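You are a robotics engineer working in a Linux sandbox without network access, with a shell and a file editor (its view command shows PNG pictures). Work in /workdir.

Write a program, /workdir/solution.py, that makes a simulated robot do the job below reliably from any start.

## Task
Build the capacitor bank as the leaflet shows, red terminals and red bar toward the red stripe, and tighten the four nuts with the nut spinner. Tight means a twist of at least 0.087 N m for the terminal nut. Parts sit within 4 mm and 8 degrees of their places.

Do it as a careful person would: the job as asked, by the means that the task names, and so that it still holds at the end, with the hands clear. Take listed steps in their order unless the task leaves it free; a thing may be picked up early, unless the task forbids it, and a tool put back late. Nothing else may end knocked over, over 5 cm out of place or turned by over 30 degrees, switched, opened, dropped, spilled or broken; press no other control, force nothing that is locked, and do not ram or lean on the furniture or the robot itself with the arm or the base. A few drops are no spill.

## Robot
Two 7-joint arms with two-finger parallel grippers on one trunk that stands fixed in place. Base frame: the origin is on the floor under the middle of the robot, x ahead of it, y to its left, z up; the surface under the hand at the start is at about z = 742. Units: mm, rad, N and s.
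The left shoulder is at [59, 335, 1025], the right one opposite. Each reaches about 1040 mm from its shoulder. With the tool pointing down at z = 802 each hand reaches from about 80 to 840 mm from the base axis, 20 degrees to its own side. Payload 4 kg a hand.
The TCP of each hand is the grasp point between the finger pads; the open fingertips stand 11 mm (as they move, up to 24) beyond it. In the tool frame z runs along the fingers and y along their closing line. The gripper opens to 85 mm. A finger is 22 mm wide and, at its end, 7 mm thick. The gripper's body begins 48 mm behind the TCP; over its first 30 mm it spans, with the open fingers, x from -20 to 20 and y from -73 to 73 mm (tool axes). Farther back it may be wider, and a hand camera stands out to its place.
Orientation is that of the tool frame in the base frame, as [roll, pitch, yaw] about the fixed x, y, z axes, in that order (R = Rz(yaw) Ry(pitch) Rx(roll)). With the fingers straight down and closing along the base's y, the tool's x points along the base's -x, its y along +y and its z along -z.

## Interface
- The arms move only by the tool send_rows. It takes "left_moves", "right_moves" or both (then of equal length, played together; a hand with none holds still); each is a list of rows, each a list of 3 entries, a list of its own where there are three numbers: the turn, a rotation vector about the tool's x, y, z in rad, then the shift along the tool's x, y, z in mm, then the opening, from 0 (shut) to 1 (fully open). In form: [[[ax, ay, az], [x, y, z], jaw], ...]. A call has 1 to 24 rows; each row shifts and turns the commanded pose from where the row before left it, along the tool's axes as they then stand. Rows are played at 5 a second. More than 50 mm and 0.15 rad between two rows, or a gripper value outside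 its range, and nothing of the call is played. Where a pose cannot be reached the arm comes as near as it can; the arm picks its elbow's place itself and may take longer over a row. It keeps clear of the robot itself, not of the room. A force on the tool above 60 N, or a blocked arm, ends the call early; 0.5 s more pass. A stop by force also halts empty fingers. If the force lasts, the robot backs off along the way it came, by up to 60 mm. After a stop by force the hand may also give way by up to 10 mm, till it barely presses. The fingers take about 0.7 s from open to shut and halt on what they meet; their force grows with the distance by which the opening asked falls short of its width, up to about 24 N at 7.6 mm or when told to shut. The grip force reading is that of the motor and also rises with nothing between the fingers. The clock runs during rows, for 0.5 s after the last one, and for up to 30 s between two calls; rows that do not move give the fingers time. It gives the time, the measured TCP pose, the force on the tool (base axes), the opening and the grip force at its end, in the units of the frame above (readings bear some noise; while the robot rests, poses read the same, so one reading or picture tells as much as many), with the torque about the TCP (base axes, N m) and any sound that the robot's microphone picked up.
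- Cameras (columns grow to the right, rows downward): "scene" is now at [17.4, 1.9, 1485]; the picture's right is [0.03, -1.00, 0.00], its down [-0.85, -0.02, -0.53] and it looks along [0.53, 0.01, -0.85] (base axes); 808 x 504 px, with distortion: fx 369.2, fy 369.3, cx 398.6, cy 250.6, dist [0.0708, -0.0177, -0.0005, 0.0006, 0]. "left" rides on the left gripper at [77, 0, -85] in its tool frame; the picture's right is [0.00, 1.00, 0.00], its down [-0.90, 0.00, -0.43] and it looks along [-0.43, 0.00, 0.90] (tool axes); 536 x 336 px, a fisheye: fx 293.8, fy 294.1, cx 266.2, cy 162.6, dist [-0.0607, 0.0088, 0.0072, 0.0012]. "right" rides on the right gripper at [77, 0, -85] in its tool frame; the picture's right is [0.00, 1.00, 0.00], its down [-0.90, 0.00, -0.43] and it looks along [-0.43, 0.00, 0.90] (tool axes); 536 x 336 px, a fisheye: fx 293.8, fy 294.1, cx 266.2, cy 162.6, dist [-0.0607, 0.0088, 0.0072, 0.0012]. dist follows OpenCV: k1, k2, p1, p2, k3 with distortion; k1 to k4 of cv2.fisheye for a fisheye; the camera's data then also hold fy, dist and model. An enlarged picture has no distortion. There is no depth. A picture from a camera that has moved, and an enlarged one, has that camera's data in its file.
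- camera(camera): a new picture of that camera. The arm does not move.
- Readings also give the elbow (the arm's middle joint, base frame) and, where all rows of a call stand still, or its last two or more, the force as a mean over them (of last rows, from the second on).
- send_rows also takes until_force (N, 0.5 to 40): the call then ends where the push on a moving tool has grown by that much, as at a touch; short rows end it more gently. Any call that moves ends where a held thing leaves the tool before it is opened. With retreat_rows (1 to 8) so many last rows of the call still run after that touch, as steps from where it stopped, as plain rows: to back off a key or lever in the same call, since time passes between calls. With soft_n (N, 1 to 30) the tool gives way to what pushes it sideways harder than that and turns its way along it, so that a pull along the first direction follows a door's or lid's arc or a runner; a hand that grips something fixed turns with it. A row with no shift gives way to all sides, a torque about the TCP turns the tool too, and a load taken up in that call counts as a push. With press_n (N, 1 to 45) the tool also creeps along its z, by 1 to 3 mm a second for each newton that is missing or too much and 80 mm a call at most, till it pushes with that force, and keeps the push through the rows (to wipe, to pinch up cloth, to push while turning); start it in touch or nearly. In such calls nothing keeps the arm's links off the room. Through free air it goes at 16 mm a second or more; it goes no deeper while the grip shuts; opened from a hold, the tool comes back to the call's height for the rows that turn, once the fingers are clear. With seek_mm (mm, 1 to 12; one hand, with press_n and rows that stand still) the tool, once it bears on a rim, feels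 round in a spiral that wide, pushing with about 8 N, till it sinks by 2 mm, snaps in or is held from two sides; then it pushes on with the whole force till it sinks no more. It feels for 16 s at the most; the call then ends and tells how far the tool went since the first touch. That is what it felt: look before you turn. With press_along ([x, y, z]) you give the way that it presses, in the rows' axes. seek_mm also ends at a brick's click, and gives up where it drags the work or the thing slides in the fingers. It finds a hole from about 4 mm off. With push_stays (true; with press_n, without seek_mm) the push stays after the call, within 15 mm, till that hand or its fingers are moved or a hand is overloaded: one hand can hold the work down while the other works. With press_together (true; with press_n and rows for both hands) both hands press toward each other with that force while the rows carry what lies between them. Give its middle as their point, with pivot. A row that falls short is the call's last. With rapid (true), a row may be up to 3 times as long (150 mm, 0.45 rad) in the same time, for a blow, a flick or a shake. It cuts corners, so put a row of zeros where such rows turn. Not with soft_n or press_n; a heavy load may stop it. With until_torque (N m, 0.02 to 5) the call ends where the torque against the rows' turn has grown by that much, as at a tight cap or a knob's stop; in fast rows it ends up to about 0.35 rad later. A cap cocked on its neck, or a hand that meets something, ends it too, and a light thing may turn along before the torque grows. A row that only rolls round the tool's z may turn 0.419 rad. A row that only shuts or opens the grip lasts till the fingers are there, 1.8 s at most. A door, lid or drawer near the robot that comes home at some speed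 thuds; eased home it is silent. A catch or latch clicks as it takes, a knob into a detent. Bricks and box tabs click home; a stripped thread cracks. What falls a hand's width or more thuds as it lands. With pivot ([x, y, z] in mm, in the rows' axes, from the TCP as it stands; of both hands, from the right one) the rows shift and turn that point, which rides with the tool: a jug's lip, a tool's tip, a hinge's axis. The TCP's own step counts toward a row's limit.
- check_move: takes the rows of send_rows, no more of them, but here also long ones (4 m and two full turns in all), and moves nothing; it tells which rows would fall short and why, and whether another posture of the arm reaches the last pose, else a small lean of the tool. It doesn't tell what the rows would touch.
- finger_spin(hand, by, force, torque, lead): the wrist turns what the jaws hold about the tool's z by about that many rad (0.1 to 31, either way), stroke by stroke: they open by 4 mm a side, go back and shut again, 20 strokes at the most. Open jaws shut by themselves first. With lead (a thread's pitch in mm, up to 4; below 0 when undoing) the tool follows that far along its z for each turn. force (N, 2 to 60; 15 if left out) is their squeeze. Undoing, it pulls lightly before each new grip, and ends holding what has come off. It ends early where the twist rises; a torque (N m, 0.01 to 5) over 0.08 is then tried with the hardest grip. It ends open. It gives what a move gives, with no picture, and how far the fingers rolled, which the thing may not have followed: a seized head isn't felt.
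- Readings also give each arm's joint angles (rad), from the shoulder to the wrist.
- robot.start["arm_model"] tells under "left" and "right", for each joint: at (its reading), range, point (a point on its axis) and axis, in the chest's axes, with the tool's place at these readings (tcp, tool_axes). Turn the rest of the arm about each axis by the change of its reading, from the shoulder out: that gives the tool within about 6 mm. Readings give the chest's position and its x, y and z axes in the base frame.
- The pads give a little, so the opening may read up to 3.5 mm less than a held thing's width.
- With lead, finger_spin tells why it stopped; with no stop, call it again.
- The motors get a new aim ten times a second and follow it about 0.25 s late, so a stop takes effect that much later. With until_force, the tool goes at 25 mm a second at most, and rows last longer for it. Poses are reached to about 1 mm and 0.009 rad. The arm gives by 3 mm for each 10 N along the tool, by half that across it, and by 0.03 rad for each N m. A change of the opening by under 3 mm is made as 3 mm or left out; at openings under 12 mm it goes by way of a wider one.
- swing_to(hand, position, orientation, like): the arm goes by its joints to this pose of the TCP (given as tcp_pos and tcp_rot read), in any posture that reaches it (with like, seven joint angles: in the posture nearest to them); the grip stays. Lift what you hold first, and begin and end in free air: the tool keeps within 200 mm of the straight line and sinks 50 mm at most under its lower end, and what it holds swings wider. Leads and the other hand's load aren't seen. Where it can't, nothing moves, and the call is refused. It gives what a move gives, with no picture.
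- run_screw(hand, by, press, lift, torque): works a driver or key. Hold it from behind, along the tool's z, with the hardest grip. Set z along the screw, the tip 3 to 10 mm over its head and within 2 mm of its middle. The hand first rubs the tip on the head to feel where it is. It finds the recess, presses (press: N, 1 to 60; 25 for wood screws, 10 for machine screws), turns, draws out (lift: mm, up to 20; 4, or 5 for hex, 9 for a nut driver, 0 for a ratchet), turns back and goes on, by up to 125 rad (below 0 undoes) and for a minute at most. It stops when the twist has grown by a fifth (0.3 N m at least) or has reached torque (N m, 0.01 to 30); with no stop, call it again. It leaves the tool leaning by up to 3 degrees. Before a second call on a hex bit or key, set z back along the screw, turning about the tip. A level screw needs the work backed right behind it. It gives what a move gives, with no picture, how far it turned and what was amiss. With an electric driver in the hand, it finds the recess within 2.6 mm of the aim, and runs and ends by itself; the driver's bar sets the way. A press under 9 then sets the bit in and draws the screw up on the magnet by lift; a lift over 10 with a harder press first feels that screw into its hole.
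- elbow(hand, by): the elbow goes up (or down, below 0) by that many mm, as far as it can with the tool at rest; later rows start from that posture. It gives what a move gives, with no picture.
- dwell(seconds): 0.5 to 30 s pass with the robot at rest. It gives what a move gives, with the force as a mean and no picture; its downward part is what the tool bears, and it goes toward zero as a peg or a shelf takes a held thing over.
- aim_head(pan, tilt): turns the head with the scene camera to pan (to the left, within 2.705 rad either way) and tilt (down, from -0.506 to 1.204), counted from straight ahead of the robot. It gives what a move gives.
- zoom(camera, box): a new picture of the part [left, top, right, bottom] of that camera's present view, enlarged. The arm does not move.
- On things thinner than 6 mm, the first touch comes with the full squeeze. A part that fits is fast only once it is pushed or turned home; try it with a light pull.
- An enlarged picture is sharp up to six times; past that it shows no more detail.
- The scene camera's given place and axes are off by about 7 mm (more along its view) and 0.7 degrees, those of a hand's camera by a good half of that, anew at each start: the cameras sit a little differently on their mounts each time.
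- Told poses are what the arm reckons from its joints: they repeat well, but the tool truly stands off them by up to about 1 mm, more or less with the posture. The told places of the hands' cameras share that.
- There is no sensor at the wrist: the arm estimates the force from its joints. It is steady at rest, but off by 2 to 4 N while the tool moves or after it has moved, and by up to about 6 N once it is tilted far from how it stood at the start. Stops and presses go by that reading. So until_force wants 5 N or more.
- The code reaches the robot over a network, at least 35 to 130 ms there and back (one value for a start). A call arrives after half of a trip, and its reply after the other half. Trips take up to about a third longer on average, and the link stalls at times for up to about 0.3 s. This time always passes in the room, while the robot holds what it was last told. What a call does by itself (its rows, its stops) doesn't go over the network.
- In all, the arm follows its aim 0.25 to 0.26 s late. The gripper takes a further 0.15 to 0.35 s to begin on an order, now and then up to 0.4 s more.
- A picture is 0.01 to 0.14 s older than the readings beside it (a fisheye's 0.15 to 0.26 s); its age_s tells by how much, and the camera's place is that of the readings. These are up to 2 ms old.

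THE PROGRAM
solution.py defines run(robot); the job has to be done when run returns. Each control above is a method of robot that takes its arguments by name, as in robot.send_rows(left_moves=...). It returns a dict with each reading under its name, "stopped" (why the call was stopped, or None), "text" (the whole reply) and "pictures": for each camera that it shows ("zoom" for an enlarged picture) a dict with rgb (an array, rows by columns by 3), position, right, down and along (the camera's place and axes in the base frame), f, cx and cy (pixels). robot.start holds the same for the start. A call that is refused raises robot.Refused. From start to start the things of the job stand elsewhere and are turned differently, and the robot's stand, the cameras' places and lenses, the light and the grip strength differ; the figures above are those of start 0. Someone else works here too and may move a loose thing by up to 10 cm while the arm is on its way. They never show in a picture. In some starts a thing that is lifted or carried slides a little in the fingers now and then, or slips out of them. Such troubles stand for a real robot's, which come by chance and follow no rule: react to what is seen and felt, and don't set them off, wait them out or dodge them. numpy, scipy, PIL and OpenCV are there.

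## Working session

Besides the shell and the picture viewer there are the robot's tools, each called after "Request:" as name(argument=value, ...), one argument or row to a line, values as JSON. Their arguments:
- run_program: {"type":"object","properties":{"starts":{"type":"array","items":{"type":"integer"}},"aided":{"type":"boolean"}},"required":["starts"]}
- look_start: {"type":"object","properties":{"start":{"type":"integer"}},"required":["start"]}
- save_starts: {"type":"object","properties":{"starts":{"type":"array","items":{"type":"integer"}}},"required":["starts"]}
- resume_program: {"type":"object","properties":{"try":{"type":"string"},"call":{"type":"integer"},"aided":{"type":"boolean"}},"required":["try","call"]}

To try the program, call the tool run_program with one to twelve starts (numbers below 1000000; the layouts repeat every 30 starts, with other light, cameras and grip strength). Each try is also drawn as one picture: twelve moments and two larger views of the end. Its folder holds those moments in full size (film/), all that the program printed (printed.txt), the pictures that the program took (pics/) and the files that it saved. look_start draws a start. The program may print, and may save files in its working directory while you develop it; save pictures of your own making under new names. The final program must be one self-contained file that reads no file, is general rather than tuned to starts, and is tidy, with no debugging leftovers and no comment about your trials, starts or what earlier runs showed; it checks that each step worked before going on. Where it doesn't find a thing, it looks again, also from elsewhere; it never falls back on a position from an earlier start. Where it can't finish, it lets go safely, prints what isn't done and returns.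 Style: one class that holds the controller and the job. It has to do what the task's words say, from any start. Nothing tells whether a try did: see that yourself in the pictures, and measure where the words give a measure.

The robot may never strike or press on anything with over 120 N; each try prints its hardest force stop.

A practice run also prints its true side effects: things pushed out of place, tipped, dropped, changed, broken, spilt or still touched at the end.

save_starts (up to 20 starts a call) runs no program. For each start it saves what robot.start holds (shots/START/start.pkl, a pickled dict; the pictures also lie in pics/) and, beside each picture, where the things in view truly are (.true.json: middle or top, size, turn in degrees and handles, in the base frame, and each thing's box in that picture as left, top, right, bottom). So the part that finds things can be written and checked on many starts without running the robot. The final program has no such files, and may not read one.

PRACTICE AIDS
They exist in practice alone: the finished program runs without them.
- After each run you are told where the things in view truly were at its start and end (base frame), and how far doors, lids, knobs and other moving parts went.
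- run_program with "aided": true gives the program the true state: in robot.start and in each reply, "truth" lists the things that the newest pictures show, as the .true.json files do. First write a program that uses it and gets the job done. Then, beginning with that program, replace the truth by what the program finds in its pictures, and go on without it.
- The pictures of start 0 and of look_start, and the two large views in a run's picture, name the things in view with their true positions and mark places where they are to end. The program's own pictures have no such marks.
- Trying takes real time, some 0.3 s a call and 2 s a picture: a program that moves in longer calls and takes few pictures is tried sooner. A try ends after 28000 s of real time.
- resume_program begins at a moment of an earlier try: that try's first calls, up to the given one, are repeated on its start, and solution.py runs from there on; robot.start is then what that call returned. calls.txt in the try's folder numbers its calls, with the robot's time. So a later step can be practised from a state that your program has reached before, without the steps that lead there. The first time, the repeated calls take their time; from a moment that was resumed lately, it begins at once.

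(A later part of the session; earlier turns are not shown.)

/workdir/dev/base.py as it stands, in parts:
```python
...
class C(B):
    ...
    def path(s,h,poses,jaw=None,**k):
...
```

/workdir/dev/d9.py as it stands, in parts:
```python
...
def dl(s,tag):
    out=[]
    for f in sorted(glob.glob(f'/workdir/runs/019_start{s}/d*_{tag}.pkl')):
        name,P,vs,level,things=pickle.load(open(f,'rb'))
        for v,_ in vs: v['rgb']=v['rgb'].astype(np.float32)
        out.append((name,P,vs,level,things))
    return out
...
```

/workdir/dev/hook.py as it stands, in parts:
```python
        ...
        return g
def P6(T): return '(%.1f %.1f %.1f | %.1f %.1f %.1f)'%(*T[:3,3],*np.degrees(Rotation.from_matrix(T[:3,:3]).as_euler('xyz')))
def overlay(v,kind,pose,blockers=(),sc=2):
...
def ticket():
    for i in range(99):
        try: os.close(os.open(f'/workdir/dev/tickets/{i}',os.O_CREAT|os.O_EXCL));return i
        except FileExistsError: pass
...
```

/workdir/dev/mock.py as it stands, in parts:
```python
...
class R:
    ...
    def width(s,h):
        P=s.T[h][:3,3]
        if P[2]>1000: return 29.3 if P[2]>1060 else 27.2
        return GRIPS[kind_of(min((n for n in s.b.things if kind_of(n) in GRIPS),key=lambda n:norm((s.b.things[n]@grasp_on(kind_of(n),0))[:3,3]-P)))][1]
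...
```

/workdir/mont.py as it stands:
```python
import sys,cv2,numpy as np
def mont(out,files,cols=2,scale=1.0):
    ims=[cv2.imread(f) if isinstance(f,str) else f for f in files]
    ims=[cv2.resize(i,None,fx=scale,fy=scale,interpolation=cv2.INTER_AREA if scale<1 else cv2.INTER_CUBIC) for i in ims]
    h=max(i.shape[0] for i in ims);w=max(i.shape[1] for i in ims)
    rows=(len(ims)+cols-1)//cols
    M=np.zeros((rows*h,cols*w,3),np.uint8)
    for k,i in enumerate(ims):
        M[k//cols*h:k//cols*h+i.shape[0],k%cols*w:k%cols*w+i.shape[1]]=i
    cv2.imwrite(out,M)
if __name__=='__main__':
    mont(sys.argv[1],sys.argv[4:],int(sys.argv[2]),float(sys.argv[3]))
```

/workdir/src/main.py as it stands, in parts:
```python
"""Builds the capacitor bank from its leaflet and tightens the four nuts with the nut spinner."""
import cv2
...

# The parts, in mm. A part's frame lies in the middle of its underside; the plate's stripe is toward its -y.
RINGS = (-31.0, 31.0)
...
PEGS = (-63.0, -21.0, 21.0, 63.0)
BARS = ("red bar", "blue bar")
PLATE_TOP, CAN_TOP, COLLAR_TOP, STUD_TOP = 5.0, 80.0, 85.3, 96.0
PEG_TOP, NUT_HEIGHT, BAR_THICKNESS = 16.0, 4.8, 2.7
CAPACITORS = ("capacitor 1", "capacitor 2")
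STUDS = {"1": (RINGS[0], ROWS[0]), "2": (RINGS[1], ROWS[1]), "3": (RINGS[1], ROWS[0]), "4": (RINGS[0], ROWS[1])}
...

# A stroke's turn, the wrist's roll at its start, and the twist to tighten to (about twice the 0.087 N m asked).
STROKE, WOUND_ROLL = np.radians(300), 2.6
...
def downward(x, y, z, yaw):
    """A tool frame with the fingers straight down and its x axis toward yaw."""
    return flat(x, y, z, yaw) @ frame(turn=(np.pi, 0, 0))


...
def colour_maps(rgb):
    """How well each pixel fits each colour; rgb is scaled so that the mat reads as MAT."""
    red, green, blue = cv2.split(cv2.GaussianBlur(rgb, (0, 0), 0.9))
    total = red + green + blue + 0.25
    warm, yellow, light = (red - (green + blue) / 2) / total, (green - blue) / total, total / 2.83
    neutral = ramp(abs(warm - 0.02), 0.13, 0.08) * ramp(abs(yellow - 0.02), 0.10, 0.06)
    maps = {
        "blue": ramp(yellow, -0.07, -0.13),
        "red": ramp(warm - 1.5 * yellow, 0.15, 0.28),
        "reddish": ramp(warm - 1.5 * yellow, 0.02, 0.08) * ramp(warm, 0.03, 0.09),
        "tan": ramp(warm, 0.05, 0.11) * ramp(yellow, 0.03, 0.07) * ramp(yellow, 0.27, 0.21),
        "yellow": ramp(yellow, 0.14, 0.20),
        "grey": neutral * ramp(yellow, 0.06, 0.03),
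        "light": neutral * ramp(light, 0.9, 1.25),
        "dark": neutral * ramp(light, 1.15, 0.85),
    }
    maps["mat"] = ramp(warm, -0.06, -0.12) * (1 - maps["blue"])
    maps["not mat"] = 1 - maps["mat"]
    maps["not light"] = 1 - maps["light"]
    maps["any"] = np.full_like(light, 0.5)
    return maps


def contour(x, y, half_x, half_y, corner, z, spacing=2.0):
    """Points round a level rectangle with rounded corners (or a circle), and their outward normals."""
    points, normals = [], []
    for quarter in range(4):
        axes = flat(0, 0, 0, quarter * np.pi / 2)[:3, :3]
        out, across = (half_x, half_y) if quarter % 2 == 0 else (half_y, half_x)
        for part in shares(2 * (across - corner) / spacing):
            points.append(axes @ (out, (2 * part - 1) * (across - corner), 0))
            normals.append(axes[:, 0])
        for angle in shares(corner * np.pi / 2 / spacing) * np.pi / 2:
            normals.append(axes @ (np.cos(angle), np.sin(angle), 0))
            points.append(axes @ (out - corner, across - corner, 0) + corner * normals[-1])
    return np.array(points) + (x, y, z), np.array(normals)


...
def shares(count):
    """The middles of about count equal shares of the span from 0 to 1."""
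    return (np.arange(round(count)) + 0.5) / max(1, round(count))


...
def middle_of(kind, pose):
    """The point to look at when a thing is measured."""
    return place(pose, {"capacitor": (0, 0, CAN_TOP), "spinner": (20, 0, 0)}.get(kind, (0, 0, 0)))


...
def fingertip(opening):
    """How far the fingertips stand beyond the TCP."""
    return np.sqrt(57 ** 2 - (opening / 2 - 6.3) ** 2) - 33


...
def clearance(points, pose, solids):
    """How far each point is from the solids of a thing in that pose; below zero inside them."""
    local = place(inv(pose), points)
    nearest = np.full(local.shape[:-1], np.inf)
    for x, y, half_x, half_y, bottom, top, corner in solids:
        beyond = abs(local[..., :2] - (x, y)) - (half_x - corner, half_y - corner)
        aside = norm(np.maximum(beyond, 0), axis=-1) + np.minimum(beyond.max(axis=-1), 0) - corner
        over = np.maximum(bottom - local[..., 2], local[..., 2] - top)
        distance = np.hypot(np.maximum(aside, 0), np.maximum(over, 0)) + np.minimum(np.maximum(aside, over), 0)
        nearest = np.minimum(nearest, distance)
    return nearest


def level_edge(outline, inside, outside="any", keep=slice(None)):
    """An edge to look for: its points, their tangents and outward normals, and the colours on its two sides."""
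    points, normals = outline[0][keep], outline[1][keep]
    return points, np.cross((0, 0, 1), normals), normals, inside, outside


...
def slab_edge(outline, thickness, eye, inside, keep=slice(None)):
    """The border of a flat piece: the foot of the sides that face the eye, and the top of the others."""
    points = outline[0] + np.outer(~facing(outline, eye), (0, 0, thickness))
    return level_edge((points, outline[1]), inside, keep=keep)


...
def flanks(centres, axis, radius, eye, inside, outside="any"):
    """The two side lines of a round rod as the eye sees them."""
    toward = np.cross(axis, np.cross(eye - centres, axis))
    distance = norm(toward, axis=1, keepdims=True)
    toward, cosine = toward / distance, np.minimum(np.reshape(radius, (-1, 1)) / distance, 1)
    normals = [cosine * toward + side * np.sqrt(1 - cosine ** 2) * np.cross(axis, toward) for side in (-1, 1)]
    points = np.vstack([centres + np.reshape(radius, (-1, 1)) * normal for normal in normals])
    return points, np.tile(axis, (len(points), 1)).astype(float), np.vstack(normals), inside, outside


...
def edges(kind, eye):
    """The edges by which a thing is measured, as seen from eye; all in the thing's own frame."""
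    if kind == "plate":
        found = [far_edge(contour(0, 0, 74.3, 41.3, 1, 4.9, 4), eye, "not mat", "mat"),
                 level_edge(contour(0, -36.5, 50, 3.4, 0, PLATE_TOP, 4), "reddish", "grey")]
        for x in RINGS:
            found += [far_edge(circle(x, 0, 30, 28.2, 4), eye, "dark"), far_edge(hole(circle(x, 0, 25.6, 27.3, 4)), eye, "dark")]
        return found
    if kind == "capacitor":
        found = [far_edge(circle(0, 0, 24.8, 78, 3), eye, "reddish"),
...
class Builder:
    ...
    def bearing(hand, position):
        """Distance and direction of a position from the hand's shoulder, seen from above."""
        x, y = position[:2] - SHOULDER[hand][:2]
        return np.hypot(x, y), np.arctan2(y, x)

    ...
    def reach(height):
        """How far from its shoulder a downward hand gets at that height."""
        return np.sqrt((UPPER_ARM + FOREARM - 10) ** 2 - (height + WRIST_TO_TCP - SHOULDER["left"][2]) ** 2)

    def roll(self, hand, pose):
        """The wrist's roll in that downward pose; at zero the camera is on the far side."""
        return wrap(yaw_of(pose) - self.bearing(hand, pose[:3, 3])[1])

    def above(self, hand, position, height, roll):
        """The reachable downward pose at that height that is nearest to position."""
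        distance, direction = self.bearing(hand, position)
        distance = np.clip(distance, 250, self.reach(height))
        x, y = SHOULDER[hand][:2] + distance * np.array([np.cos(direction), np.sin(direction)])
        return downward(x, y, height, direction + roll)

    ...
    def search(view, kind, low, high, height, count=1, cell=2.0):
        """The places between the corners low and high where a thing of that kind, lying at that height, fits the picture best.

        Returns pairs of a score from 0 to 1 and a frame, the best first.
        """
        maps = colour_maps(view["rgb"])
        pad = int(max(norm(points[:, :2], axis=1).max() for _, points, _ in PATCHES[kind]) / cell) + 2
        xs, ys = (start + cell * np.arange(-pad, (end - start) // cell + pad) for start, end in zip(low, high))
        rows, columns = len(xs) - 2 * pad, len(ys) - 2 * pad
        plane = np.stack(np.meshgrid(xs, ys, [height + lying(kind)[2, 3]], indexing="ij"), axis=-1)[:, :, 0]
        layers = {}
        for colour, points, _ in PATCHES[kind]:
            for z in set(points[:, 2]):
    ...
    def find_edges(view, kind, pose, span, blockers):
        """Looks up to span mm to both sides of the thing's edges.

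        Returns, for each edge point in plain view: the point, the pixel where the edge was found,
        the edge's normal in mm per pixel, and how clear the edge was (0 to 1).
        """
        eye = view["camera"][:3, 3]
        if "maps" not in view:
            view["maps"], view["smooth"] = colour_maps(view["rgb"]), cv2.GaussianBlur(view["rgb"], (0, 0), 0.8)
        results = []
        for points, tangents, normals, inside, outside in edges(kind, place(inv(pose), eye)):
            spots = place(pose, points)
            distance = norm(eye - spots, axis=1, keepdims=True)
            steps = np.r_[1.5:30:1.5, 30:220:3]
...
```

```bash
cd /workdir; python3 --version; cat > dev/head_new.py <<'E'
"""Builds the capacitor bank from its leaflet and tightens the four nuts with the nut spinner."""
from collections import Counter, namedtuple

import cv2
import numpy as np
from numpy.linalg import inv, norm
from scipy.spatial.transform import Rotation

# The robot and the table, in mm. ACROSS is how far a hand may go to the other side while the other arm is parked.
HANDS = ("left", "right")
SIDE = {"left": 1, "right": -1}
SHOULDER = {"left": np.array([59.0, 335.0, 1025.0]), "right": np.array([59.0, -335.0, 1025.0])}
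ACROSS = {"left": 240.0, "right": 170.0}
UPPER_ARM, FOREARM, WRIST_TO_TCP = 420.8, 314.4, 309.0
LEAST_SPAN, MOST_SPAN, MOST_ROLL = 246.0, 725.0, 2.95
FULL_OPENING = 85.0
TABLE = 742.0
CRUISE = TABLE + 210
MAT = np.array([0.52, 1.0, 1.06], np.float32)

# The parts, in mm. A part's frame lies in the middle of its underside; the plate's stripe is toward its -y.
# The spinner's frame lies on its axis in the yellow collar, with x toward the socket.
RINGS = (-31.0, 31.0)
ROWS = (-11.0, 11.0)
PEGS = (-63.0, -21.0, 21.0, 63.0)
PLATE_TOP, CAN_TOP, COLLAR_TOP, STUD_TOP = 5.0, 80.0, 85.3, 96.0
HOLDER_TOP, PEG_TOP, NUT_HEIGHT, BAR_THICKNESS = 8.0, 16.0, 4.8, 2.7
SPINNER_TIP = (134.3, 0.0, 0.0)
LEAFLET_LEAN = 0.472
BARS = ("red bar", "blue bar")
CAPACITORS = ("capacitor 1", "capacitor 2")
STUDS = {"1": (RINGS[0], ROWS[0]), "2": (RINGS[1], ROWS[1]), "3": (RINGS[1], ROWS[0]), "4": (RINGS[0], ROWS[1])}
LOOSE = ("leaflet", "plate", "holder", "spinner", "barrier") + BARS + CAPACITORS

# For each kind of part: how high over its seat it first meets the bank, and how much wider the fingers open to leave it.
SEATING = {"capacitor": (25, 12), "barrier": (16, 7), "red bar": (10.7, 7), "blue bar": (10.7, 7)}

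# A stroke's turn, the wrist's roll at its start, and the twist to tighten to (about twice the 0.087 N m asked).
STROKE, WOUND_ROLL = np.radians(310), 2.7
TIGHT = 0.17

# A grasp: the tool's frame in the thing's frame, the thing's width there, the opening to come with, and how much
# worse it is than the best grasp. A hold: what a hand has, its frame in the tool's frame, and its width.
# A way: the hand and grasp to take a thing with, and the tool's pose at the place where it is to go.
Grasp = namedtuple("Grasp", "frame width opening drawback")
Hold = namedtuple("Hold", "name frame width")
Way = namedtuple("Way", "hand grasp goal")


# Geometry

def frame(position=(0, 0, 0), turn=(0, 0, 0)):
    """The 4 x 4 frame with that origin and rotation vector, or a stack of them."""
    result = np.zeros(np.shape(position)[:-1] + (4, 4))
    result[..., :3, :3] = Rotation.from_rotvec(turn).as_matrix()
    result[..., :3, 3] = position
    result[..., 3, 3] = 1
    return result


def flat(x, y, z, yaw=0.0):
    return frame((x, y, z), (0, 0, yaw))


def downward(x, y, z, yaw):
    """A tool frame with the fingers straight down and its x axis toward yaw."""
    return flat(x, y, z, yaw) @ frame(turn=(np.pi, 0, 0))


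def lifted(pose, by):
    return frame((0, 0, by)) @ pose


def backed(tool, by):
    return tool @ frame((0, 0, -by))


def turn_of(pose):
    return Rotation.from_matrix(pose[:3, :3]).as_rotvec()


def yaw_of(pose):
    return np.arctan2(pose[1, 0], pose[0, 0])


def apart(first, second):
    """The distance between two frames, seen from above."""
    return norm((first - second)[:2, 3])


def between(start, goal, step, turn):
    """Poses along the straight way from start to goal, at most step mm and turn rad from each other."""
    shift, spin = goal[:3, 3] - start[:3, 3], turn_of(inv(start) @ goal)
    count = int(max(1, np.ceil(norm(shift) / step), np.ceil(norm(spin) / turn)))
    return [frame(shift * part) @ start @ frame(turn=spin * part) for part in np.arange(1, count + 1) / count]


def wrap(angle):
    return (angle + np.pi) % (2 * np.pi) - np.pi


def place(pose, points):
    return np.asarray(points, float) @ pose[:3, :3].T + pose[:3, 3]


def grid(xs, ys, zs):
    return np.array([(x, y, z) for x in xs for y in ys for z in zs], float)


def shares(count):
    """The middles of about count equal shares of the span from 0 to 1."""
    return (np.arange(round(count)) + 0.5) / max(1, round(count))


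def contour(x, y, half_x, half_y, corner, z, spacing=2.0):
    """Points round a level rectangle with rounded corners (or a circle), and their outward normals."""
    points, normals = [], []
    for quarter in range(4):
        axes = flat(0, 0, 0, quarter * np.pi / 2)[:3, :3]
        out, across = (half_x, half_y) if quarter % 2 == 0 else (half_y, half_x)
        for part in shares(2 * (across - corner) / spacing):
            points.append(axes @ (out, (2 * part - 1) * (across - corner), 0))
            normals.append(axes[:, 0])
        for angle in shares(corner * np.pi / 2 / spacing) * np.pi / 2:
            normals.append(axes @ (np.cos(angle), np.sin(angle), 0))
            points.append(axes @ (out - corner, across - corner, 0) + corner * normals[-1])
    return np.array(points) + (x, y, z), np.array(normals)


def circle(x, y, radius, z, spacing=2.0):
    return contour(x, y, radius, radius, radius, z, spacing)


def solid_points(solids):
    """Points spread through solids, each given as (x, y, half length, half width, bottom, top, corner radius)."""
    points = []
    for x, y, half_x, half_y, bottom, top, corner in solids:
        box = grid(np.linspace(-half_x, half_x, 5), np.linspace(-half_y, half_y, 2 + int(half_y / 6)), np.linspace(bottom, top, 4))
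        core = np.clip(box, (corner - half_x, corner - half_y, bottom), (half_x - corner, half_y - corner, top))
        rim = (box - core) * corner / np.maximum(norm(box - core, axis=1, keepdims=True), corner + 1e-9)
        points.append(core + rim + (x, y, 0))
    return np.vstack(points)


def clearance(points, pose, solids):
    """How far each point is from the solids of a thing in that pose; below zero inside them."""
    local = place(inv(pose), points)
    nearest = np.full(local.shape[:-1], np.inf)
    for x, y, half_x, half_y, bottom, top, corner in solids:
        beyond = abs(local[..., :2] - (x, y)) - (half_x - corner, half_y - corner)
        aside = norm(np.maximum(beyond, 0), axis=-1) + np.minimum(beyond.max(axis=-1), 0) - corner
        over = np.maximum(bottom - local[..., 2], local[..., 2] - top)
        distance = np.hypot(np.maximum(aside, 0), np.maximum(over, 0)) + np.minimum(np.maximum(aside, over), 0)
        nearest = np.minimum(nearest, distance)
    return nearest


# The robot's shape

MOUNT = frame((77, 0, -85), (0, -0.4447, 0)) @ flat(0, 0, 0, np.pi / 2)


def other_hand(hand):
    return HANDS[hand == "left"]


def bearing(hand, position):
    """Distance and direction of a position from the hand's shoulder, seen from above."""
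    x, y = position[:2] - SHOULDER[hand][:2]
    return np.hypot(x, y), np.arctan2(y, x)


def reach(height):
    """How far from its shoulder a downward hand gets at that height."""
    return np.sqrt(MOST_SPAN ** 2 - (height + WRIST_TO_TCP - SHOULDER["left"][2]) ** 2)


def roll_of(hand, tool):
    """The wrist's roll in that downward pose; at zero the camera is on the far side."""
    return wrap(yaw_of(tool) - bearing(hand, tool[:3, 3])[1])


def above(hand, position, height, roll):
    """The reachable downward pose at that height that is nearest to position."""
    own_side = np.array([position[0], SIDE[hand] * max(SIDE[hand] * position[1], -ACROSS[hand])])
    distance, direction = bearing(hand, own_side)
    x, y = SHOULDER[hand][:2] + np.clip(distance, 250, reach(height)) * np.array([np.cos(direction), np.sin(direction)])
    return downward(x, y, height, direction + roll)


def posture(hand, tool):
    """With the elbow straight up: the span from shoulder to wrist, and the arm's direction, lean and bend."""
    wrist = place(tool, (0, 0, -WRIST_TO_TCP))
    distance, direction = bearing(hand, wrist)
    span = norm(wrist - SHOULDER[hand])
    bend = np.arccos(np.clip((span ** 2 - UPPER_ARM ** 2 - FOREARM ** 2) / (2 * UPPER_ARM * FOREARM), -1, 1))
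    lean = np.arctan2(distance, wrist[2] - SHOULDER[hand][2]) - np.arctan2(FOREARM * np.sin(bend), UPPER_ARM + FOREARM * np.cos(bend))
    return span, direction, lean, bend


def ease_of(hand, tool):
    """How well the arm gets to that pose and back from it: below zero it does not, and one is as good as it gets."""
    span, direction, lean, bend = posture(hand, tool)
    forearm = (flat(0, 0, 0, direction) @ frame(turn=(0, lean + bend, 0)))[:3, 2]
    tilt = np.arccos(np.clip(-tool[2, 2], -1, 1))
    return min(1, (MOST_SPAN - posture(hand, backed(tool, 30))[0]) / 40, (span - LEAST_SPAN) / 20,
               (2.0 - np.arccos(np.clip(forearm @ tool[:3, 2], -1, 1))) / 0.15,
               (MOST_ROLL - 0.5 * tilt - abs(roll_of(hand, tool))) / 0.4, (ACROSS[hand] + SIDE[hand] * tool[1, 3]) / 25)


def fingertip(opening):
    """How far the fingertips stand beyond the TCP."""
    return np.sqrt(57 ** 2 - (opening / 2 - 6.3) ** 2) - 33


def gripper_solids(opening):
    """The gripper in its tool frame: body, wrist, camera and, from the fifth on, the fingers."""
    inner, tip = opening / 2, fingertip(opening)
    solids = [(0, 0, 20, min(73, 63 + inner / 3), -78, -48, 0), (0, 0, 45, 45, -200, -78, 45), (55, 0, 15, 45, -150, -120, 0),
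              (84, 0, 18, 22, -120, -78, 0), (0, 0, 20, min(73, inner + 50), -50, tip - 52, 0)]
    for side in (-1, 1):
        solids += [(0, side * (inner + 3.5), 11, 3.5, tip - 37.5, tip, 0),
                   (0, side * (inner + 9.5), 8, 3, tip - 37.5, tip - 6, 0),
                   (0, side * (inner + 15), 14, 15, tip - 52, tip - 37.5, 0)]
    return solids


# The things: their shapes, and how they are taken. A fallen part has a level frame on the table under it.

BAR_SOLIDS = [(0, 0, 41, 7, 0, BAR_THICKNESS, 2), (0, -5.2, 8.5, 1.2, 0, 26.5, 0)]
FALLEN_BAR_SOLIDS = [(1, 0, 4, 41, 0, 14, 0), (14, 0, 12.5, 8.5, 0, 10, 0)]

SOLIDS = {
    "plate": [(0, 0, 75, 42, 0, PLATE_TOP, 0)] + [(x, 0, 29.5, 29.5, 0, 27, 29.5) for x in RINGS],
    "capacitor": [(0, 0, 24.5, 24.5, 0, CAN_TOP, 24.5)] + [(0, y, 5.9, 5.9, CAN_TOP, COLLAR_TOP, 5.9) for y in ROWS]
                 + [(0, y, 3, 3, COLLAR_TOP, STUD_TOP, 3) for y in ROWS],
    "barrier": [(0, 0, 46, 23, 0, 2.5, 3), (0, 0, 45, 1.25, 0, 10, 0), (0, 0, 15, 1.25, 0, 22, 0)],
    "red bar": BAR_SOLIDS,
    "blue bar": BAR_SOLIDS,
    "holder": [(0, 0, 80, 18, 0, HOLDER_TOP, 0)] + [(x, 0, 4, 4, HOLDER_TOP, PEG_TOP, 4) for x in PEGS],
    "nut": [(0, 0, 5.4, 5.4, 0, NUT_HEIGHT, 5.4)],
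    "stud": [(0, 0, 3, 3, -10, 0, 3)],
    "spinner": [(-42.5, 0, 52.5, 15, -15, 15, 10), (125, 0, 8, 4, -4, 4, 0), (60, 0, 50, 1.3, -1.3, 1.3, 0)],
    "leaflet": [(0, 50, 210, 50, 0, 297, 0)],
    "fallen capacitor": [(0, 0, 40, 25, 0, 50, 0), (48, 0, 8, 14, 11, 39, 0)],
    "fallen barrier": [(0, 0, 46, 18, 0, 32, 0)],
    "fallen red bar": FALLEN_BAR_SOLIDS,
    "fallen blue bar": FALLEN_BAR_SOLIDS,
    "fallen nut": [(0, 0, 2.4, 5.8, 0, 10, 0)],
}


def grasp_at(tips, yaw, width, opening, drawback=0.0, tilt=(0, 0), aside=0.0):
    """The grasp with that point between the fingertips, aside from their middle; yaw and tilt are in degrees."""
    tool = downward(*tips, np.radians(yaw)) @ frame(turn=np.radians([*tilt, 0])) @ frame((-aside, 0, -fingertip(width)))
    return Grasp(tool, width, opening, drawback)


def grasps_at(tips, yaws, width, opening, drawback=0.0):
    """Grasps from straight above and, for places at the ends of the reach, with a small lean."""
    return [grasp_at(tips, yaw, width, opening, drawback + abs(lean) / 35, (0, lean)) for lean in (0, 10, -10) for yaw in yaws]


BAR_GRASPS = grasps_at((0, -5.2, 13), (0, 180), 2.5, 16) + grasps_at((0, -5.2, 14), (90, -90), 17, 30, 0.35)
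FALLEN_BAR_GRASPS = [grasp_at((17, 0, 2.6), 0, 17, 32, tilt=(0, -10))]

# A nut is held a little aside, so that on one side the fingers' corners clear the nut next to it.
GRASPS = {
    "capacitor": grasps_at((0, 0, 54), (0, 180), 50, 70) + grasps_at((0, 0, 54), (25, -25, 155, -155), 50, 70, 0.1)
                 + grasps_at((0, 0, 54), (55, -55, 90, -90, 125, -125), 50, 70, 0.3),
    "barrier": grasps_at((0, 0, 5.5), (0, 180), 2.5, 20) + grasps_at((0, 0, 12.5), (90, -90), 30, 44, 0.35),
    "red bar": BAR_GRASPS,
    "blue bar": BAR_GRASPS,
    "nut": [grasp_at((0, 0, 1.1), yaw, 10, 18, aside=aside) for aside in (-1.7, 1.7) for yaw in range(30, 360, 60)],
    "spinner": [grasp_at((0, 0, -10), 0, 27, 50)],
    "fallen capacitor": [grasp_at((-2.7, 0, 16.2), 0, 50, 68, tilt=(0, -28))],
    "fallen barrier": [grasp_at((0, 10.5, 24), yaw, 2.5, 18, tilt=(tilt, 0)) for yaw, tilt in ((0, -50), (180, 50))],
    "fallen red bar": FALLEN_BAR_GRASPS,
    "fallen blue bar": FALLEN_BAR_GRASPS,
    "fallen nut": [grasp_at((0, 0, 1.5), yaw, 11.3, 20) for yaw in (0, 180)],
}
DRIVING_GRASPS = [Grasp(frame((-60, 0, 0), (0, np.pi / 2, 0)) @ flat(0, 0, 0, turn), 29.5, 56, 0) for turn in (np.pi / 2, -np.pi / 2)]

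# How things lie on the table, if not level, and how a fallen part is turned and held to leave it standing.
LYING = {"spinner": frame((0, 0, 13.3), (0, 0.038, 0)), "leaflet": frame(turn=(-LEAFLET_LEAN, 0, 0))}
RIGHTED = {
    "fallen capacitor": frame((0, 0, 40), np.radians([0, -90, 0])) @ frame((0, 0, -25)),
    "fallen barrier": frame((0, 0, 27), np.radians([100, 0, 0])) @ frame((0, -10.5, -24)),
    "fallen red bar": frame((0, 0, 22), np.radians([0, -72, 0])) @ frame((-17, 0, -2.6)),
    "fallen blue bar": frame((0, 0, 22), np.radians([0, -72, 0])) @ frame((-17, 0, -2.6)),
    "fallen nut": frame((0, 0, 16), np.radians([0, -60, 0])) @ frame((0, 0, -1.5)),
}


def kind_of(name):
    return name.rstrip(" 1234")


def lying(kind):
    return LYING.get(kind, np.eye(4))


def radius_of(kind):
    return norm(solid_points(SOLIDS[kind])[:, :2], axis=1).max()


def middle_of(kind, pose):
    """The point to look at when a thing is measured."""
    return place(pose, {"capacitor": (0, 0, CAN_TOP), "spinner": (20, 0, 0)}.get(kind, (0, 0, 0)))


# The things' colours, by which they are found

def ramp(value, low, high):
    return np.clip((value - low) / (high - low), 0, 1)


def colour_maps(rgb):
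    """How well each pixel fits each colour; rgb is scaled so that the mat reads as MAT."""
    red, green, blue = cv2.split(cv2.GaussianBlur(rgb, (0, 0), 0.9))
    total = red + green + blue + 0.25
    warm, yellow, light = (red - (green + blue) / 2) / total, (green - blue) / total, total / 2.83
    neutral = ramp(abs(warm - 0.02), 0.13, 0.08) * ramp(abs(yellow - 0.02), 0.10, 0.06)
    maps = {
        "blue": ramp(yellow, -0.07, -0.13),
        "red": ramp(warm - 1.5 * yellow, 0.15, 0.28),
        "reddish": ramp(warm - 1.5 * yellow, 0.02, 0.08) * ramp(warm, 0.03, 0.09),
        "tan": ramp(warm, 0.05, 0.11) * ramp(yellow, 0.03, 0.07) * ramp(yellow, 0.27, 0.21),
        "yellow": ramp(yellow, 0.14, 0.20),
        "grey": neutral * ramp(yellow, 0.06, 0.03),
        "light": neutral * ramp(light, 0.9, 1.25),
        "dark": neutral * ramp(light, 1.15, 0.85),
    }
    maps["mat"] = ramp(warm, -0.06, -0.12) * (1 - maps["blue"])
    maps.update({"not " + colour: 1 - maps[colour] for colour in ("mat", "light", "grey")})
    maps["any"] = np.full_like(light, 0.5)
    return maps


def on_leaflet(xs, heights):
    return grid(xs, [0], heights) @ np.array([[1, 0, 0], [0, 0, 0], [0, np.tan(LEAFLET_LEAN), 1]])


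def on_fallen_barrier(xs, ys):
    return place(frame((0, 0, 16.7), (np.radians(40), 0, 0)), grid(xs, ys, [0]))


def bar_patches(colour):
    return [(colour, grid([-17, -12, -6, 0, 6, 12, 17], [-2, 3], [3]), 1.5),
            ("tan", grid([-38, -24, 24, 38], [-3, 3], [3]), 1),
            ("not mat", grid([-6, 0, 6], [-5.2], [15, 24]), 0.7),
            ("mat", contour(0, 0, 45, 11, 2, 1, 9)[0], 0.7)]


def fallen_bar_patches(colour):
    return [(colour, grid([7, 10, 13], [-6, 0, 6], [5]), 1.5),
            ("tan", grid([18, 21, 24], [-6, 6], [2]), 1.5),
            ("not mat", grid([1.3], [-39, -30, -20, 20, 30, 39], [12]), 1.5),
            ("mat", np.vstack([grid([16, 23], [-11.5, 11.5], [1]), grid([29.5], [-5, 5], [1])]), 1),
            ("mat", np.vstack([grid([-7, 10], [-35, -20, 20, 35], [7]), grid([1.3], [-45, 45], [7])]), 1)]


# What each kind of thing looks like: (colour, points in the level frame under it, weight).
PATCHES = {
    "plate": [("grey", np.vstack([grid([-69, 69], [-25, -8, 8, 25], [5]), grid([-55, -25, 0, 25, 55], [36], [5])]), 1),
              ("reddish", grid(np.arange(-45, 46, 10), [-36.5], [5]), 1),
              ("mat", contour(0, 0, 80, 47, 2, 2, 18)[0], 1)],
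    "capacitor": [("reddish", circle(0, 0, 22.3, 80, 9)[0], 1),
                  ("dark", np.vstack([grid([-14, 14], [-3, 3, 9], [80]), grid([-9, 9], [2], [80])]), 1),
                  ("red", circle(0, -11, 7.8, 80, 4)[0], 0.7),
                  ("not mat", grid([0], [0], [35, 45, 55]), 0.5),
                  ("mat", circle(0, 0, 33, 45, 12)[0], 0.7)],
    "barrier": [("light", np.vstack([grid([-42, -19, 0, 19, 42], [-19, -9, 9, 19], [3]), grid([-31, 31], [-20, 20], [3])]), 1.5),
                ("not light", grid([-33, -29, 29, 33], [-11, 11], [2]), 1),
                ("mat", contour(0, 0, 50, 27, 2, 1, 12)[0], 1)],
    "red bar": bar_patches("red"),
    "blue bar": bar_patches("blue"),
    "holder": [("tan", grid([-76, -52, -42, -32, -10, 0, 10, 32, 42, 52, 76], [-13, 13], [8]), 2),
               ("mat", contour(0, 0, 85, 24, 2, 4, 16)[0], 1)],
    "nut": [("grey", circle(0, 0, 4.2, 5, 2)[0], 2), ("not grey", circle(0, 0, 9, 2, 4)[0], 1)],
    "spinner": [("yellow", grid([-90, -84], [-8, 8], [17]), 1),
                ("dark", grid([-65, -52, -39, -26], [-9, 0, 9], [17]), 1),
                ("yellow", grid([-5, 3], [-7, 0, 7], [17]), 1),
                ("not mat", grid(np.arange(25, 130, 10), [0], [12]), 1),
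                ("mat", grid(np.arange(25, 100, 12), [-8, 8], [12]), 1)],
    "leaflet": [("light", np.vstack([on_leaflet(np.arange(-195, 196, 30), [8]), on_leaflet([-204, 204], [30, 60, 90])]), 2),
                ("not light", on_leaflet([-45, -15, 15, 90, 135, 180], [55]), 1),
                ("mat", grid(np.arange(-195, 196, 30), [-8], [0]), 1),
                ("not light", on_leaflet([-218, 218], [10, 25, 40]), 0.4)],
    "fallen capacitor": [("reddish", np.vstack([grid([-36, -12, 12, 36], [-22, 22], [32]), grid([-36, -12, 12, 36], [-10, 10], [47])]), 2),
                         ("not mat", grid([46, 50], [-12, -8, -4, 0, 4, 8, 12], [25]), 0.4),
                         ("mat", grid([-47], [-12, 0, 12], [25]), 0.7),
                         ("mat", np.vstack([grid([-30, 0, 30], [-29, 29], [25]), grid([47], [-21, 21], [25])]), 1)],
    "fallen barrier": [("light", on_fallen_barrier([-43, -20, 0, 20, 43], [-20, 0, 20]), 2),
                       ("not light", on_fallen_barrier([-34, -28, 28, 34], [-11, 11]), 1),
                       ("not light", np.vstack([on_fallen_barrier([-49, 49], [-20, 0, 20]), on_fallen_barrier([-35, 0, 35], [-27, 27])]), 2)],
    "fallen red bar": fallen_bar_patches("red"),
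    "fallen blue bar": fallen_bar_patches("blue"),
    "fallen nut": [("grey", np.vstack([grid([-1, 1], [-2, 0, 2], [10]), grid([-1, 1], [-4.5, 4.5], [6])]), 2),
                   ("not grey", grid([-5, 5], [-4, 0, 4], [5]), 2), ("not grey", grid([0], [-8.5, 8.5], [5]), 1)],
}


def project(view, points):
    seen = place(inv(view["camera"]), points)
    return seen[..., :2] / np.maximum(seen[..., 2:], 1.0) * view["f"] + view["centre"]


def sample(image, pixels, border=cv2.BORDER_REPLICATE):
    return cv2.remap(image, pixels.astype(np.float32), None, cv2.INTER_LINEAR, borderMode=border, borderValue=0.2)


def search(view, kind, low, high, height, count=1, cell=2.0):
    """The places between the corners low and high where a thing of that kind, lying at that height, fits the picture best.

    Returns pairs of a score from 0 to 1 and a frame, the best first.
    """
    patches = PATCHES[kind]
    pad = int(max(norm(points[:, :2], axis=1).max() for _, points, _ in patches) / cell) + 2
    xs, ys = (start + cell * np.arange(-pad, (end - start) // cell + pad) for start, end in zip(low, high))
    rows, columns = len(xs) - 2 * pad, len(ys) - 2 * pad
    plane = np.stack(np.meshgrid(xs, ys, [height], indexing="ij"), axis=-1)[:, :, 0]
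    layers = {(colour, z): sample(view["maps"][colour], project(view, plane + (0, 0, z)), cv2.BORDER_CONSTANT)
              for colour, points, _ in patches for z in set(points[:, 2])}
    yaws = np.arange(-120, -59, 2) if kind == "leaflet" else [0] if kind == "nut" else np.arange(-180, 180, 4)
    best, best_yaw = np.zeros((rows, columns)), np.zeros((rows, columns))
    for yaw in np.radians(yaws):
        total = 0
        for colour, points, weight in patches:
            cells = np.rint(place(flat(0, 0, 0, yaw), points)[:, :2] / cell).astype(int) + pad
            found = sum(layers[colour, z][i:i + rows, j:j + columns] for (i, j), z in zip(cells, points[:, 2]))
            total = total + weight * np.log(0.02 + found / len(points))
        score = np.exp(total / sum(weight for _, _, weight in patches))
        best_yaw[score > best] = yaw
        best = np.maximum(best, score)
    places = []
    for _ in range(count):
        i, j = np.unravel_index(best.argmax(), best.shape)
        places.append((best[i, j], flat(xs[i + pad], ys[j + pad], height, best_yaw[i, j]) @ lying(kind)))
        best[np.hypot(*np.ogrid[-i:rows - i, -j:columns - j]) * cell < min(35, 1.3 * radius_of(kind))] = 0
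    return places


# The things' edges, by which they are measured

def level_edge(outline, inside, outside="any", keep=slice(None)):
    """An edge to look for: its points, their tangents and outward normals, and the colours on its two sides."""
    points, normals = outline[0][keep], outline[1][keep]
    return points, np.cross((0, 0, 1), normals), normals, inside, outside


def facing(outline, eye):
    return np.sum((eye - outline[0]) * outline[1], axis=1) > 0


def far_edge(outline, eye, inside, outside="any"):
    return level_edge(outline, inside, outside, ~facing(outline, eye))


def slab_edge(outline, thickness, eye, inside, keep=slice(None)):
    """The border of a flat piece: the foot of the sides that face the eye, and the top of the others."""
    points = outline[0] + np.outer(~facing(outline, eye), (0, 0, thickness))
    return level_edge((points, outline[1]), inside, keep=keep)


def hole(outline):
    return outline[0], -outline[1]


def flanks(centres, axis, radius, eye, inside, outside="any"):
    """The two side lines of a round rod as the eye sees them."""
    toward = np.cross(axis, np.cross(eye - centres, axis))
    distance = norm(toward, axis=1, keepdims=True)
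    toward, cosine = toward / distance, np.minimum(np.reshape(radius, (-1, 1)) / distance, 1)
    normals = [cosine * toward + side * np.sqrt(1 - cosine ** 2) * np.cross(axis, toward) for side in (-1, 1)]
    points = np.vstack([centres + np.reshape(radius, (-1, 1)) * normal for normal in normals])
    return points, np.tile(axis, (len(points), 1)).astype(float), np.vstack(normals), inside, outside


def hexagon(z):
    turns = [flat(0, 0, z, side * np.pi / 3) for side in range(6)]
    points = np.vstack([place(turn, grid([5], np.linspace(-2, 2, 5), [0])) for turn in turns])
    return points, np.repeat([turn[:3, 0] for turn in turns], 5, axis=0)


def spinner_edges(eye):
    found = [flanks(grid(stations, [0], [0]), (1, 0, 0), radius, eye, colour) for stations, radius, colour in (
        (np.arange(-9, 4, 2.0), np.linspace(12.3, 13.5, 7), "yellow"), (np.arange(16, 105, 4.0), 3.3, "any"),
        (np.arange(114, 134, 1.5), 7.25, "any"))]
    bands = [(-79, 15.3, 1, 0.8, "yellow", "dark"), (-14.5, 12, -1, 0.7, "yellow", "dark"),
             (105.7, 3.3, 1, 0.3, "any", "any"), (112.3, 7.25, 1, -0.8 if eye[0] < -100 else 0.3, "any", "any"),
             (SPINNER_TIP[0] - 0.3, 7.1, 1, 0.2, "any", "any")]
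    for x, radius, way, least_facing, inside, outside in bands:
        points, normals = (place(frame(turn=(0, np.pi / 2, 0)), part) for part in circle(0, 0, radius, 0, radius / 8))
        keep = normals[:, 1:] @ eye[1:] / norm(eye[1:]) > least_facing
        outward = np.tile((way, 0.0, 0.0), (keep.sum(), 1))
        found.append((points[keep] + (x, 0, 0), np.cross((1, 0, 0), normals[keep]), outward, inside, outside))
    return found


def edges(kind, eye):
    """The edges by which a thing is measured, as seen from eye; all in the thing's own frame."""
    if kind == "plate":
        found = [far_edge(contour(0, 0, 74.3, 41.3, 1, 4.9, 4), eye, "not mat", "mat"),
                 level_edge(contour(0, -36.5, 50, 3.4, 0, PLATE_TOP, 4), "reddish", "grey")]
        for x in RINGS:
            found += [far_edge(circle(x, 0, 30, 28.2, 4), eye, "dark"), far_edge(hole(circle(x, 0, 25.6, 27.3, 4)), eye, "dark")]
        return found
    if kind == "capacitor":
        found = [far_edge(circle(0, 0, 24.8, 78, 3), eye, "reddish"),
                 level_edge(hole(circle(0, 0, 19.6, 79.8, 3)), "reddish", "dark"),
                 level_edge(circle(0, ROWS[0], 9.1, 80.3, 1.5), "red")]
        return found + [far_edge(circle(0, y, 5.9, COLLAR_TOP - 0.5, 1.5), eye, "grey") for y in ROWS]
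    if kind == "barrier":
        return [slab_edge(contour(0, 0, 46, 23, 3, 0, 3), 2.5, eye, "light")] + [
            slab_edge(hole(contour(x, y, 7.5, 6.3, 6.3, 0)), 2.5, eye, "light") for x in RINGS for y in ROWS]
    if kind in BARS:
        outline = contour(0, 0, 41, 7, 2, 0, 1.5)
        return [slab_edge(outline, BAR_THICKNESS, eye, "tan", abs(outline[0][:, 0]) > 22),
                level_edge(contour(0, -5.2, 8.5, 1.25, 0, 26.6, 1.2), "tan")] + [
            slab_edge(hole(contour(x, 0, 4.5, 3.5, 3.5, 0, 1.5)), BAR_THICKNESS, eye, "tan") for x in RINGS]
    if kind == "holder":
        return [slab_edge(contour(0, 0, 80, 18, 1, 0, 4), 7.5, eye, "tan")]
    if kind == "nut":
        return [level_edge(hexagon(NUT_HEIGHT), "grey")]
    if kind == "stud":
        return [level_edge(circle(0, 0, 2.2, 0, 0.6), "any"), far_edge(circle(0, 0, 2.9, -0.8, 0.6), eye, "grey"),
                flanks(grid([0], [0], np.arange(-4.5, -1, 0.6)), (0, 0, 1), 2.9, eye, "grey")]
    return spinner_edges(eye)


def edges_in_view(view, kind, pose, blockers):
    """Yields those points of each edge that nothing hides, with what it takes to probe across them.

    That is: the points, the step across the edge that moves them by one pixel, their pixels, the edge's normals
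    in the picture, the mm per pixel, and the colours inside and outside.
    """
    eye = view["camera"][:3, 3]
    steps = np.r_[1.5:30:1.5, 30:220:3]
    for points, tangents, normals, inside, outside in edges(kind, place(inv(pose), eye)):
        spots = place(pose, points)
        distance = norm(eye - spots, axis=1, keepdims=True)
        rays = spots[:, None] + steps[:, None] * ((eye - spots) / distance)[:, None]
        pixels = project(view, spots)
        clear = ((pixels > 4) & (pixels < np.array(view["rgb"].shape[1::-1]) - 5)).all(axis=1)
        for other, solids in [(pose, SOLIDS[kind][1:])] + list(blockers) + view["gripper"]:
            clear &= (clearance(rays, other, solids) > np.minimum(0.12 * steps - 0.3, 1.2)).all(axis=1)
        if clear.any():
            along, out = (20 * (project(view, place(pose, points + 0.05 * way)) - pixels) for way in (tangents, normals))
            across = along[:, ::-1] * (1, -1) / norm(along, axis=1, keepdims=True)
            gain = np.sum(across * out, axis=1, keepdims=True)
            columns = points, normals / np.maximum(abs(gain), 0.2), pixels, across * np.sign(gain), distance / view["f"]
            yield *(column[clear] for column in columns), inside, outside


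def edge_merit(view, near, far, inside, outside):
    """The colour's step between two sets of pixels, and how well those between two others fit an edge's colours."""
    step = sample(view["smooth"], near[1]) - sample(view["smooth"], near[0])
    strength = norm(step - 0.5 * step.mean(axis=2, keepdims=True), axis=2)
    within, beyond, other = (sample(view["maps"][colour], pixels) for colour, pixels in zip((inside, inside, outside), (*far, far[1])))
    return strength, np.minimum(strength / 0.15, 1 + 0.3 * strength) * (0.15 + within) * (1.15 - beyond) * (0.5 + other)


def find_edges(view, kind, pose, span, blockers):
    """Looks up to span mm to both sides of the thing's edges.

    Returns, for each edge point in plain view: the point, the pixel where the edge was found,
    the edge's normal in mm per pixel, and how clear the edge was (0 to 1).
    """
    results = [(np.zeros((0, 3)), np.zeros((0, 2)), np.zeros((0, 2)), np.zeros(0))]
    for points, _, pixels, across, scale, inside, outside in edges_in_view(view, kind, pose, blockers):
        limit = int(np.ceil(2 * max(span / scale.mean(), 2)))
        offsets = np.arange(-limit, limit + 1) / 2
        probes = [pixels[:, None] + (offsets + shift)[:, None] * across[:, None] for shift in (-1, 1, -3, 3)]
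        strength, merit = edge_merit(view, probes[:2], probes[2:], inside, outside)
        merit *= (strength >= np.roll(strength, 1, axis=1)) & (strength >= np.roll(strength, -1, axis=1))
        best = (merit * np.exp(-0.7 * (2 * offsets / limit) ** 2))[:, 1:-1].argmax(axis=1) + 1
        each = np.arange(len(best))
        before, at, after = (strength[each, best + shift] for shift in (-1, 0, 1))
        offset = offsets[best] + 0.25 * np.clip((before - after) / np.minimum(before - 2 * at + after, -1e-6), -2, 2)
        results.append((points, pixels + offset[:, None] * across, across * scale, ramp(merit[each, best], 0.04, 0.3)))
    return tuple(np.concatenate(column) for column in zip(*results))


def scan(views, kind, guess, spread, axes, blockers):
    """Tries many poses within twice spread of guess; returns, in units of spread, the one that lies best on the edges."""
    seen = [(view, edge) for view in views for edge in edges_in_view(view, kind, guess, blockers)]
    random = np.random.default_rng(0)
    trials = random.uniform(-2, 2, (3000, 6)) * (spread > 0)
    for scatter in (0.25, 0.1, 0.04):
        poses = axes @ frame(*np.hsplit(trials * spread, 2)) @ inv(axes) @ guess
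        total = np.zeros(len(trials))
        for view, (points, pixel_step, _, _, scale, inside, outside) in seen:
            probes = [project(view, (points + way * pixel_step) @ poses[:, :3, :3].transpose(0, 2, 1) + poses[:, None, :3, 3])
                      for way in np.array([-1, 1]) * max(1.5, (0.3 + 1.5 * scatter) / scale.mean())]
            total += edge_merit(view, probes, probes, inside, outside)[1].sum(axis=1)
        best = trials[np.argsort(-total * (1 - 0.01 * np.sum(trials ** 2, axis=1)))[:25]]
        trials = np.repeat(best, 40, axis=0) + scatter * random.normal(size=(1000, 6)) * (spread > 0)
    return best[0]


def fit(views, kind, guess, spread, axes, blockers=(), start=(0,) * 6, spans=(2.5, 1.5, 1, 0.7), camera_spread=(0,) * 6):
    """Fits a thing's edges to the pictures, beginning at start (in units of spread).

    spread tells how far off guess may be, along and about axes, and camera_spread the same for the camera's mount.
    Returns the pose, the share of its edges that agree, and the mount's change.
    """
    spread = np.r_[spread, camera_spread]
    free = np.flatnonzero(spread)

    def moved(values):
        change = np.zeros(12)
        change[free] = values * spread[free]
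        mount = frame(change[6:9], change[9:])
        pose = axes @ frame(change[:3], change[3:6]) @ inv(axes) @ guess
        return pose, [dict(view, camera=view["camera"] @ mount) for view in views], mount

    def misses(values):
        pose, shifted, _ = moved(values)
        return np.concatenate([np.sum((project(view, place(pose, points)) - pixels) * normals, axis=1)
                               for view, (points, pixels, normals, _) in zip(shifted, found)])

    values = np.r_[start, np.zeros(6)][free]
    for span in spans:
        pose, shifted, _ = moved(values)
        found = [find_edges(view, kind, pose, span, blockers) for view in shifted]
        clarity = np.concatenate([columns[3] for columns in found])
        if len(clarity) < 12:
            return guess, 0.0, np.eye(4)
        for tolerance in np.array([0.6, 0.4, 0.25, 0.25]) * span:
            miss = misses(values)
            slopes = np.column_stack([(misses(values + 1e-4 * unit) - miss) / 1e-4 for unit in np.eye(len(free))])
            weights = clarity / (1 + (miss / tolerance) ** 2) ** 2 * 2000 * len(views) / len(miss)
            values -= np.linalg.solve(slopes.T * weights @ slopes + np.eye(len(free)), slopes.T * weights @ miss + values)
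    pose, _, mount = moved(values)
    return pose, np.mean((clarity > 0.3) & (abs(misses(values)) < 0.45)), mount


def locate(views, kind, guess, spread, wide_spread, axes, blockers=()):
    """A thing's pose and the share of its edges that agree: within spread of guess or, if that fits poorly, wide_spread."""
    pose, agreement, _ = fit(views, kind, guess, spread, axes, blockers)
    if agreement < 0.85:
        start = scan(views, kind, guess, np.array(wide_spread), axes, blockers)
        other, other_agreement, _ = fit(views, kind, guess, wide_spread, axes, blockers, start, (1.5, 1, 0.7))
        if other_agreement > agreement + 0.04:
            return other, other_agreement
    return pose, agreement
E
cat > dev/v1.py <<'E'
# re-run saved poor fits with the new locate
import sys,pickle,glob,time,os,numpy as np,cv2
sys.path[:0]=['/workdir','/workdir/dev']
from head_new import *
from mont import mont
def prep(v):
    v=dict(v);v['rgb']=v['rgb'].astype(np.float32);v['maps']=colour_maps(v['rgb']);v['smooth']=cv2.GaussianBlur(v['rgb'],(0,0),.8);v.setdefault('gripper',[]);return v
def P6(T): return '(%.1f %.1f %.1f | %.1f %.1f %.1f)'%(*T[:3,3],*np.degrees(Rotation.from_matrix(T[:3,:3]).as_euler('xyz')))
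def show(v): return np.clip(v['rgb'][...,::-1]*100,0,255).astype(np.uint8)
def overlay(v,kind,pose,blockers=(),sc=2,n=300,text=''):
    P,px,nn,c=find_edges(v,kind,pose,0.7,blockers)
    im=cv2.resize(show(v),None,fx=sc,fy=sc,interpolation=cv2.INTER_CUBIC);u=project(v,place(pose,P));m=abs(((u-px)*nn).sum(1))
    if len(u):
        cc=(u.min(0)+u.max(0))/2*sc;h=(u.max(0)-u.min(0)).max()*sc/2+30
        im=cv2.resize(cv2.getRectSubPix(im,(int(2*h),int(2*h)),tuple(map(float,cc))),(n,n),interpolation=cv2.INTER_AREA)
        for a,q,mm in zip(u,c,m): cv2.circle(im,tuple(int(x) for x in np.round(((a+.5)*sc-.5-cc)*n/int(2*h)+n/2-.5)),1,(0,255,0) if q>.3 and mm<.45 else (255,0,255),-1)
    else: im=cv2.resize(im,(n,n))
    cv2.putText(im,text,(3,14),0,.45,(255,255,255),1);return im
def load(f):
    a=list(pickle.load(open(f,'rb')));a[0]=[prep(v) for v in a[0]];return a
if __name__=='__main__':
    import collections
    c=collections.Counter(os.path.basename(f).split('_')[1][:-4] for f in glob.glob('/workdir/runs/018*/f*.pkl'));print(c)
E
cd dev; python3 v1.py; grep -n "ramp(merit\|INTER_CUBIC" ../src/main.py | head
```

```text
Python 3.13.15
Counter({'nut': 79, 'spinner': 60, 'plate': 39, 'capacitor': 12, 'holder': 10, 'stud': 10, 'redbar': 8, 'bluebar': 2})
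610:            colour, inner, outer = (cv2.remap(image, probes, None, cv2.INTER_CUBIC, borderMode=cv2.BORDER_REPLICATE)
622:            results.append((points, pixels + offset[:, None] * across, across * scale, ramp(merit[each, best], 0.04, 0.3)))
```

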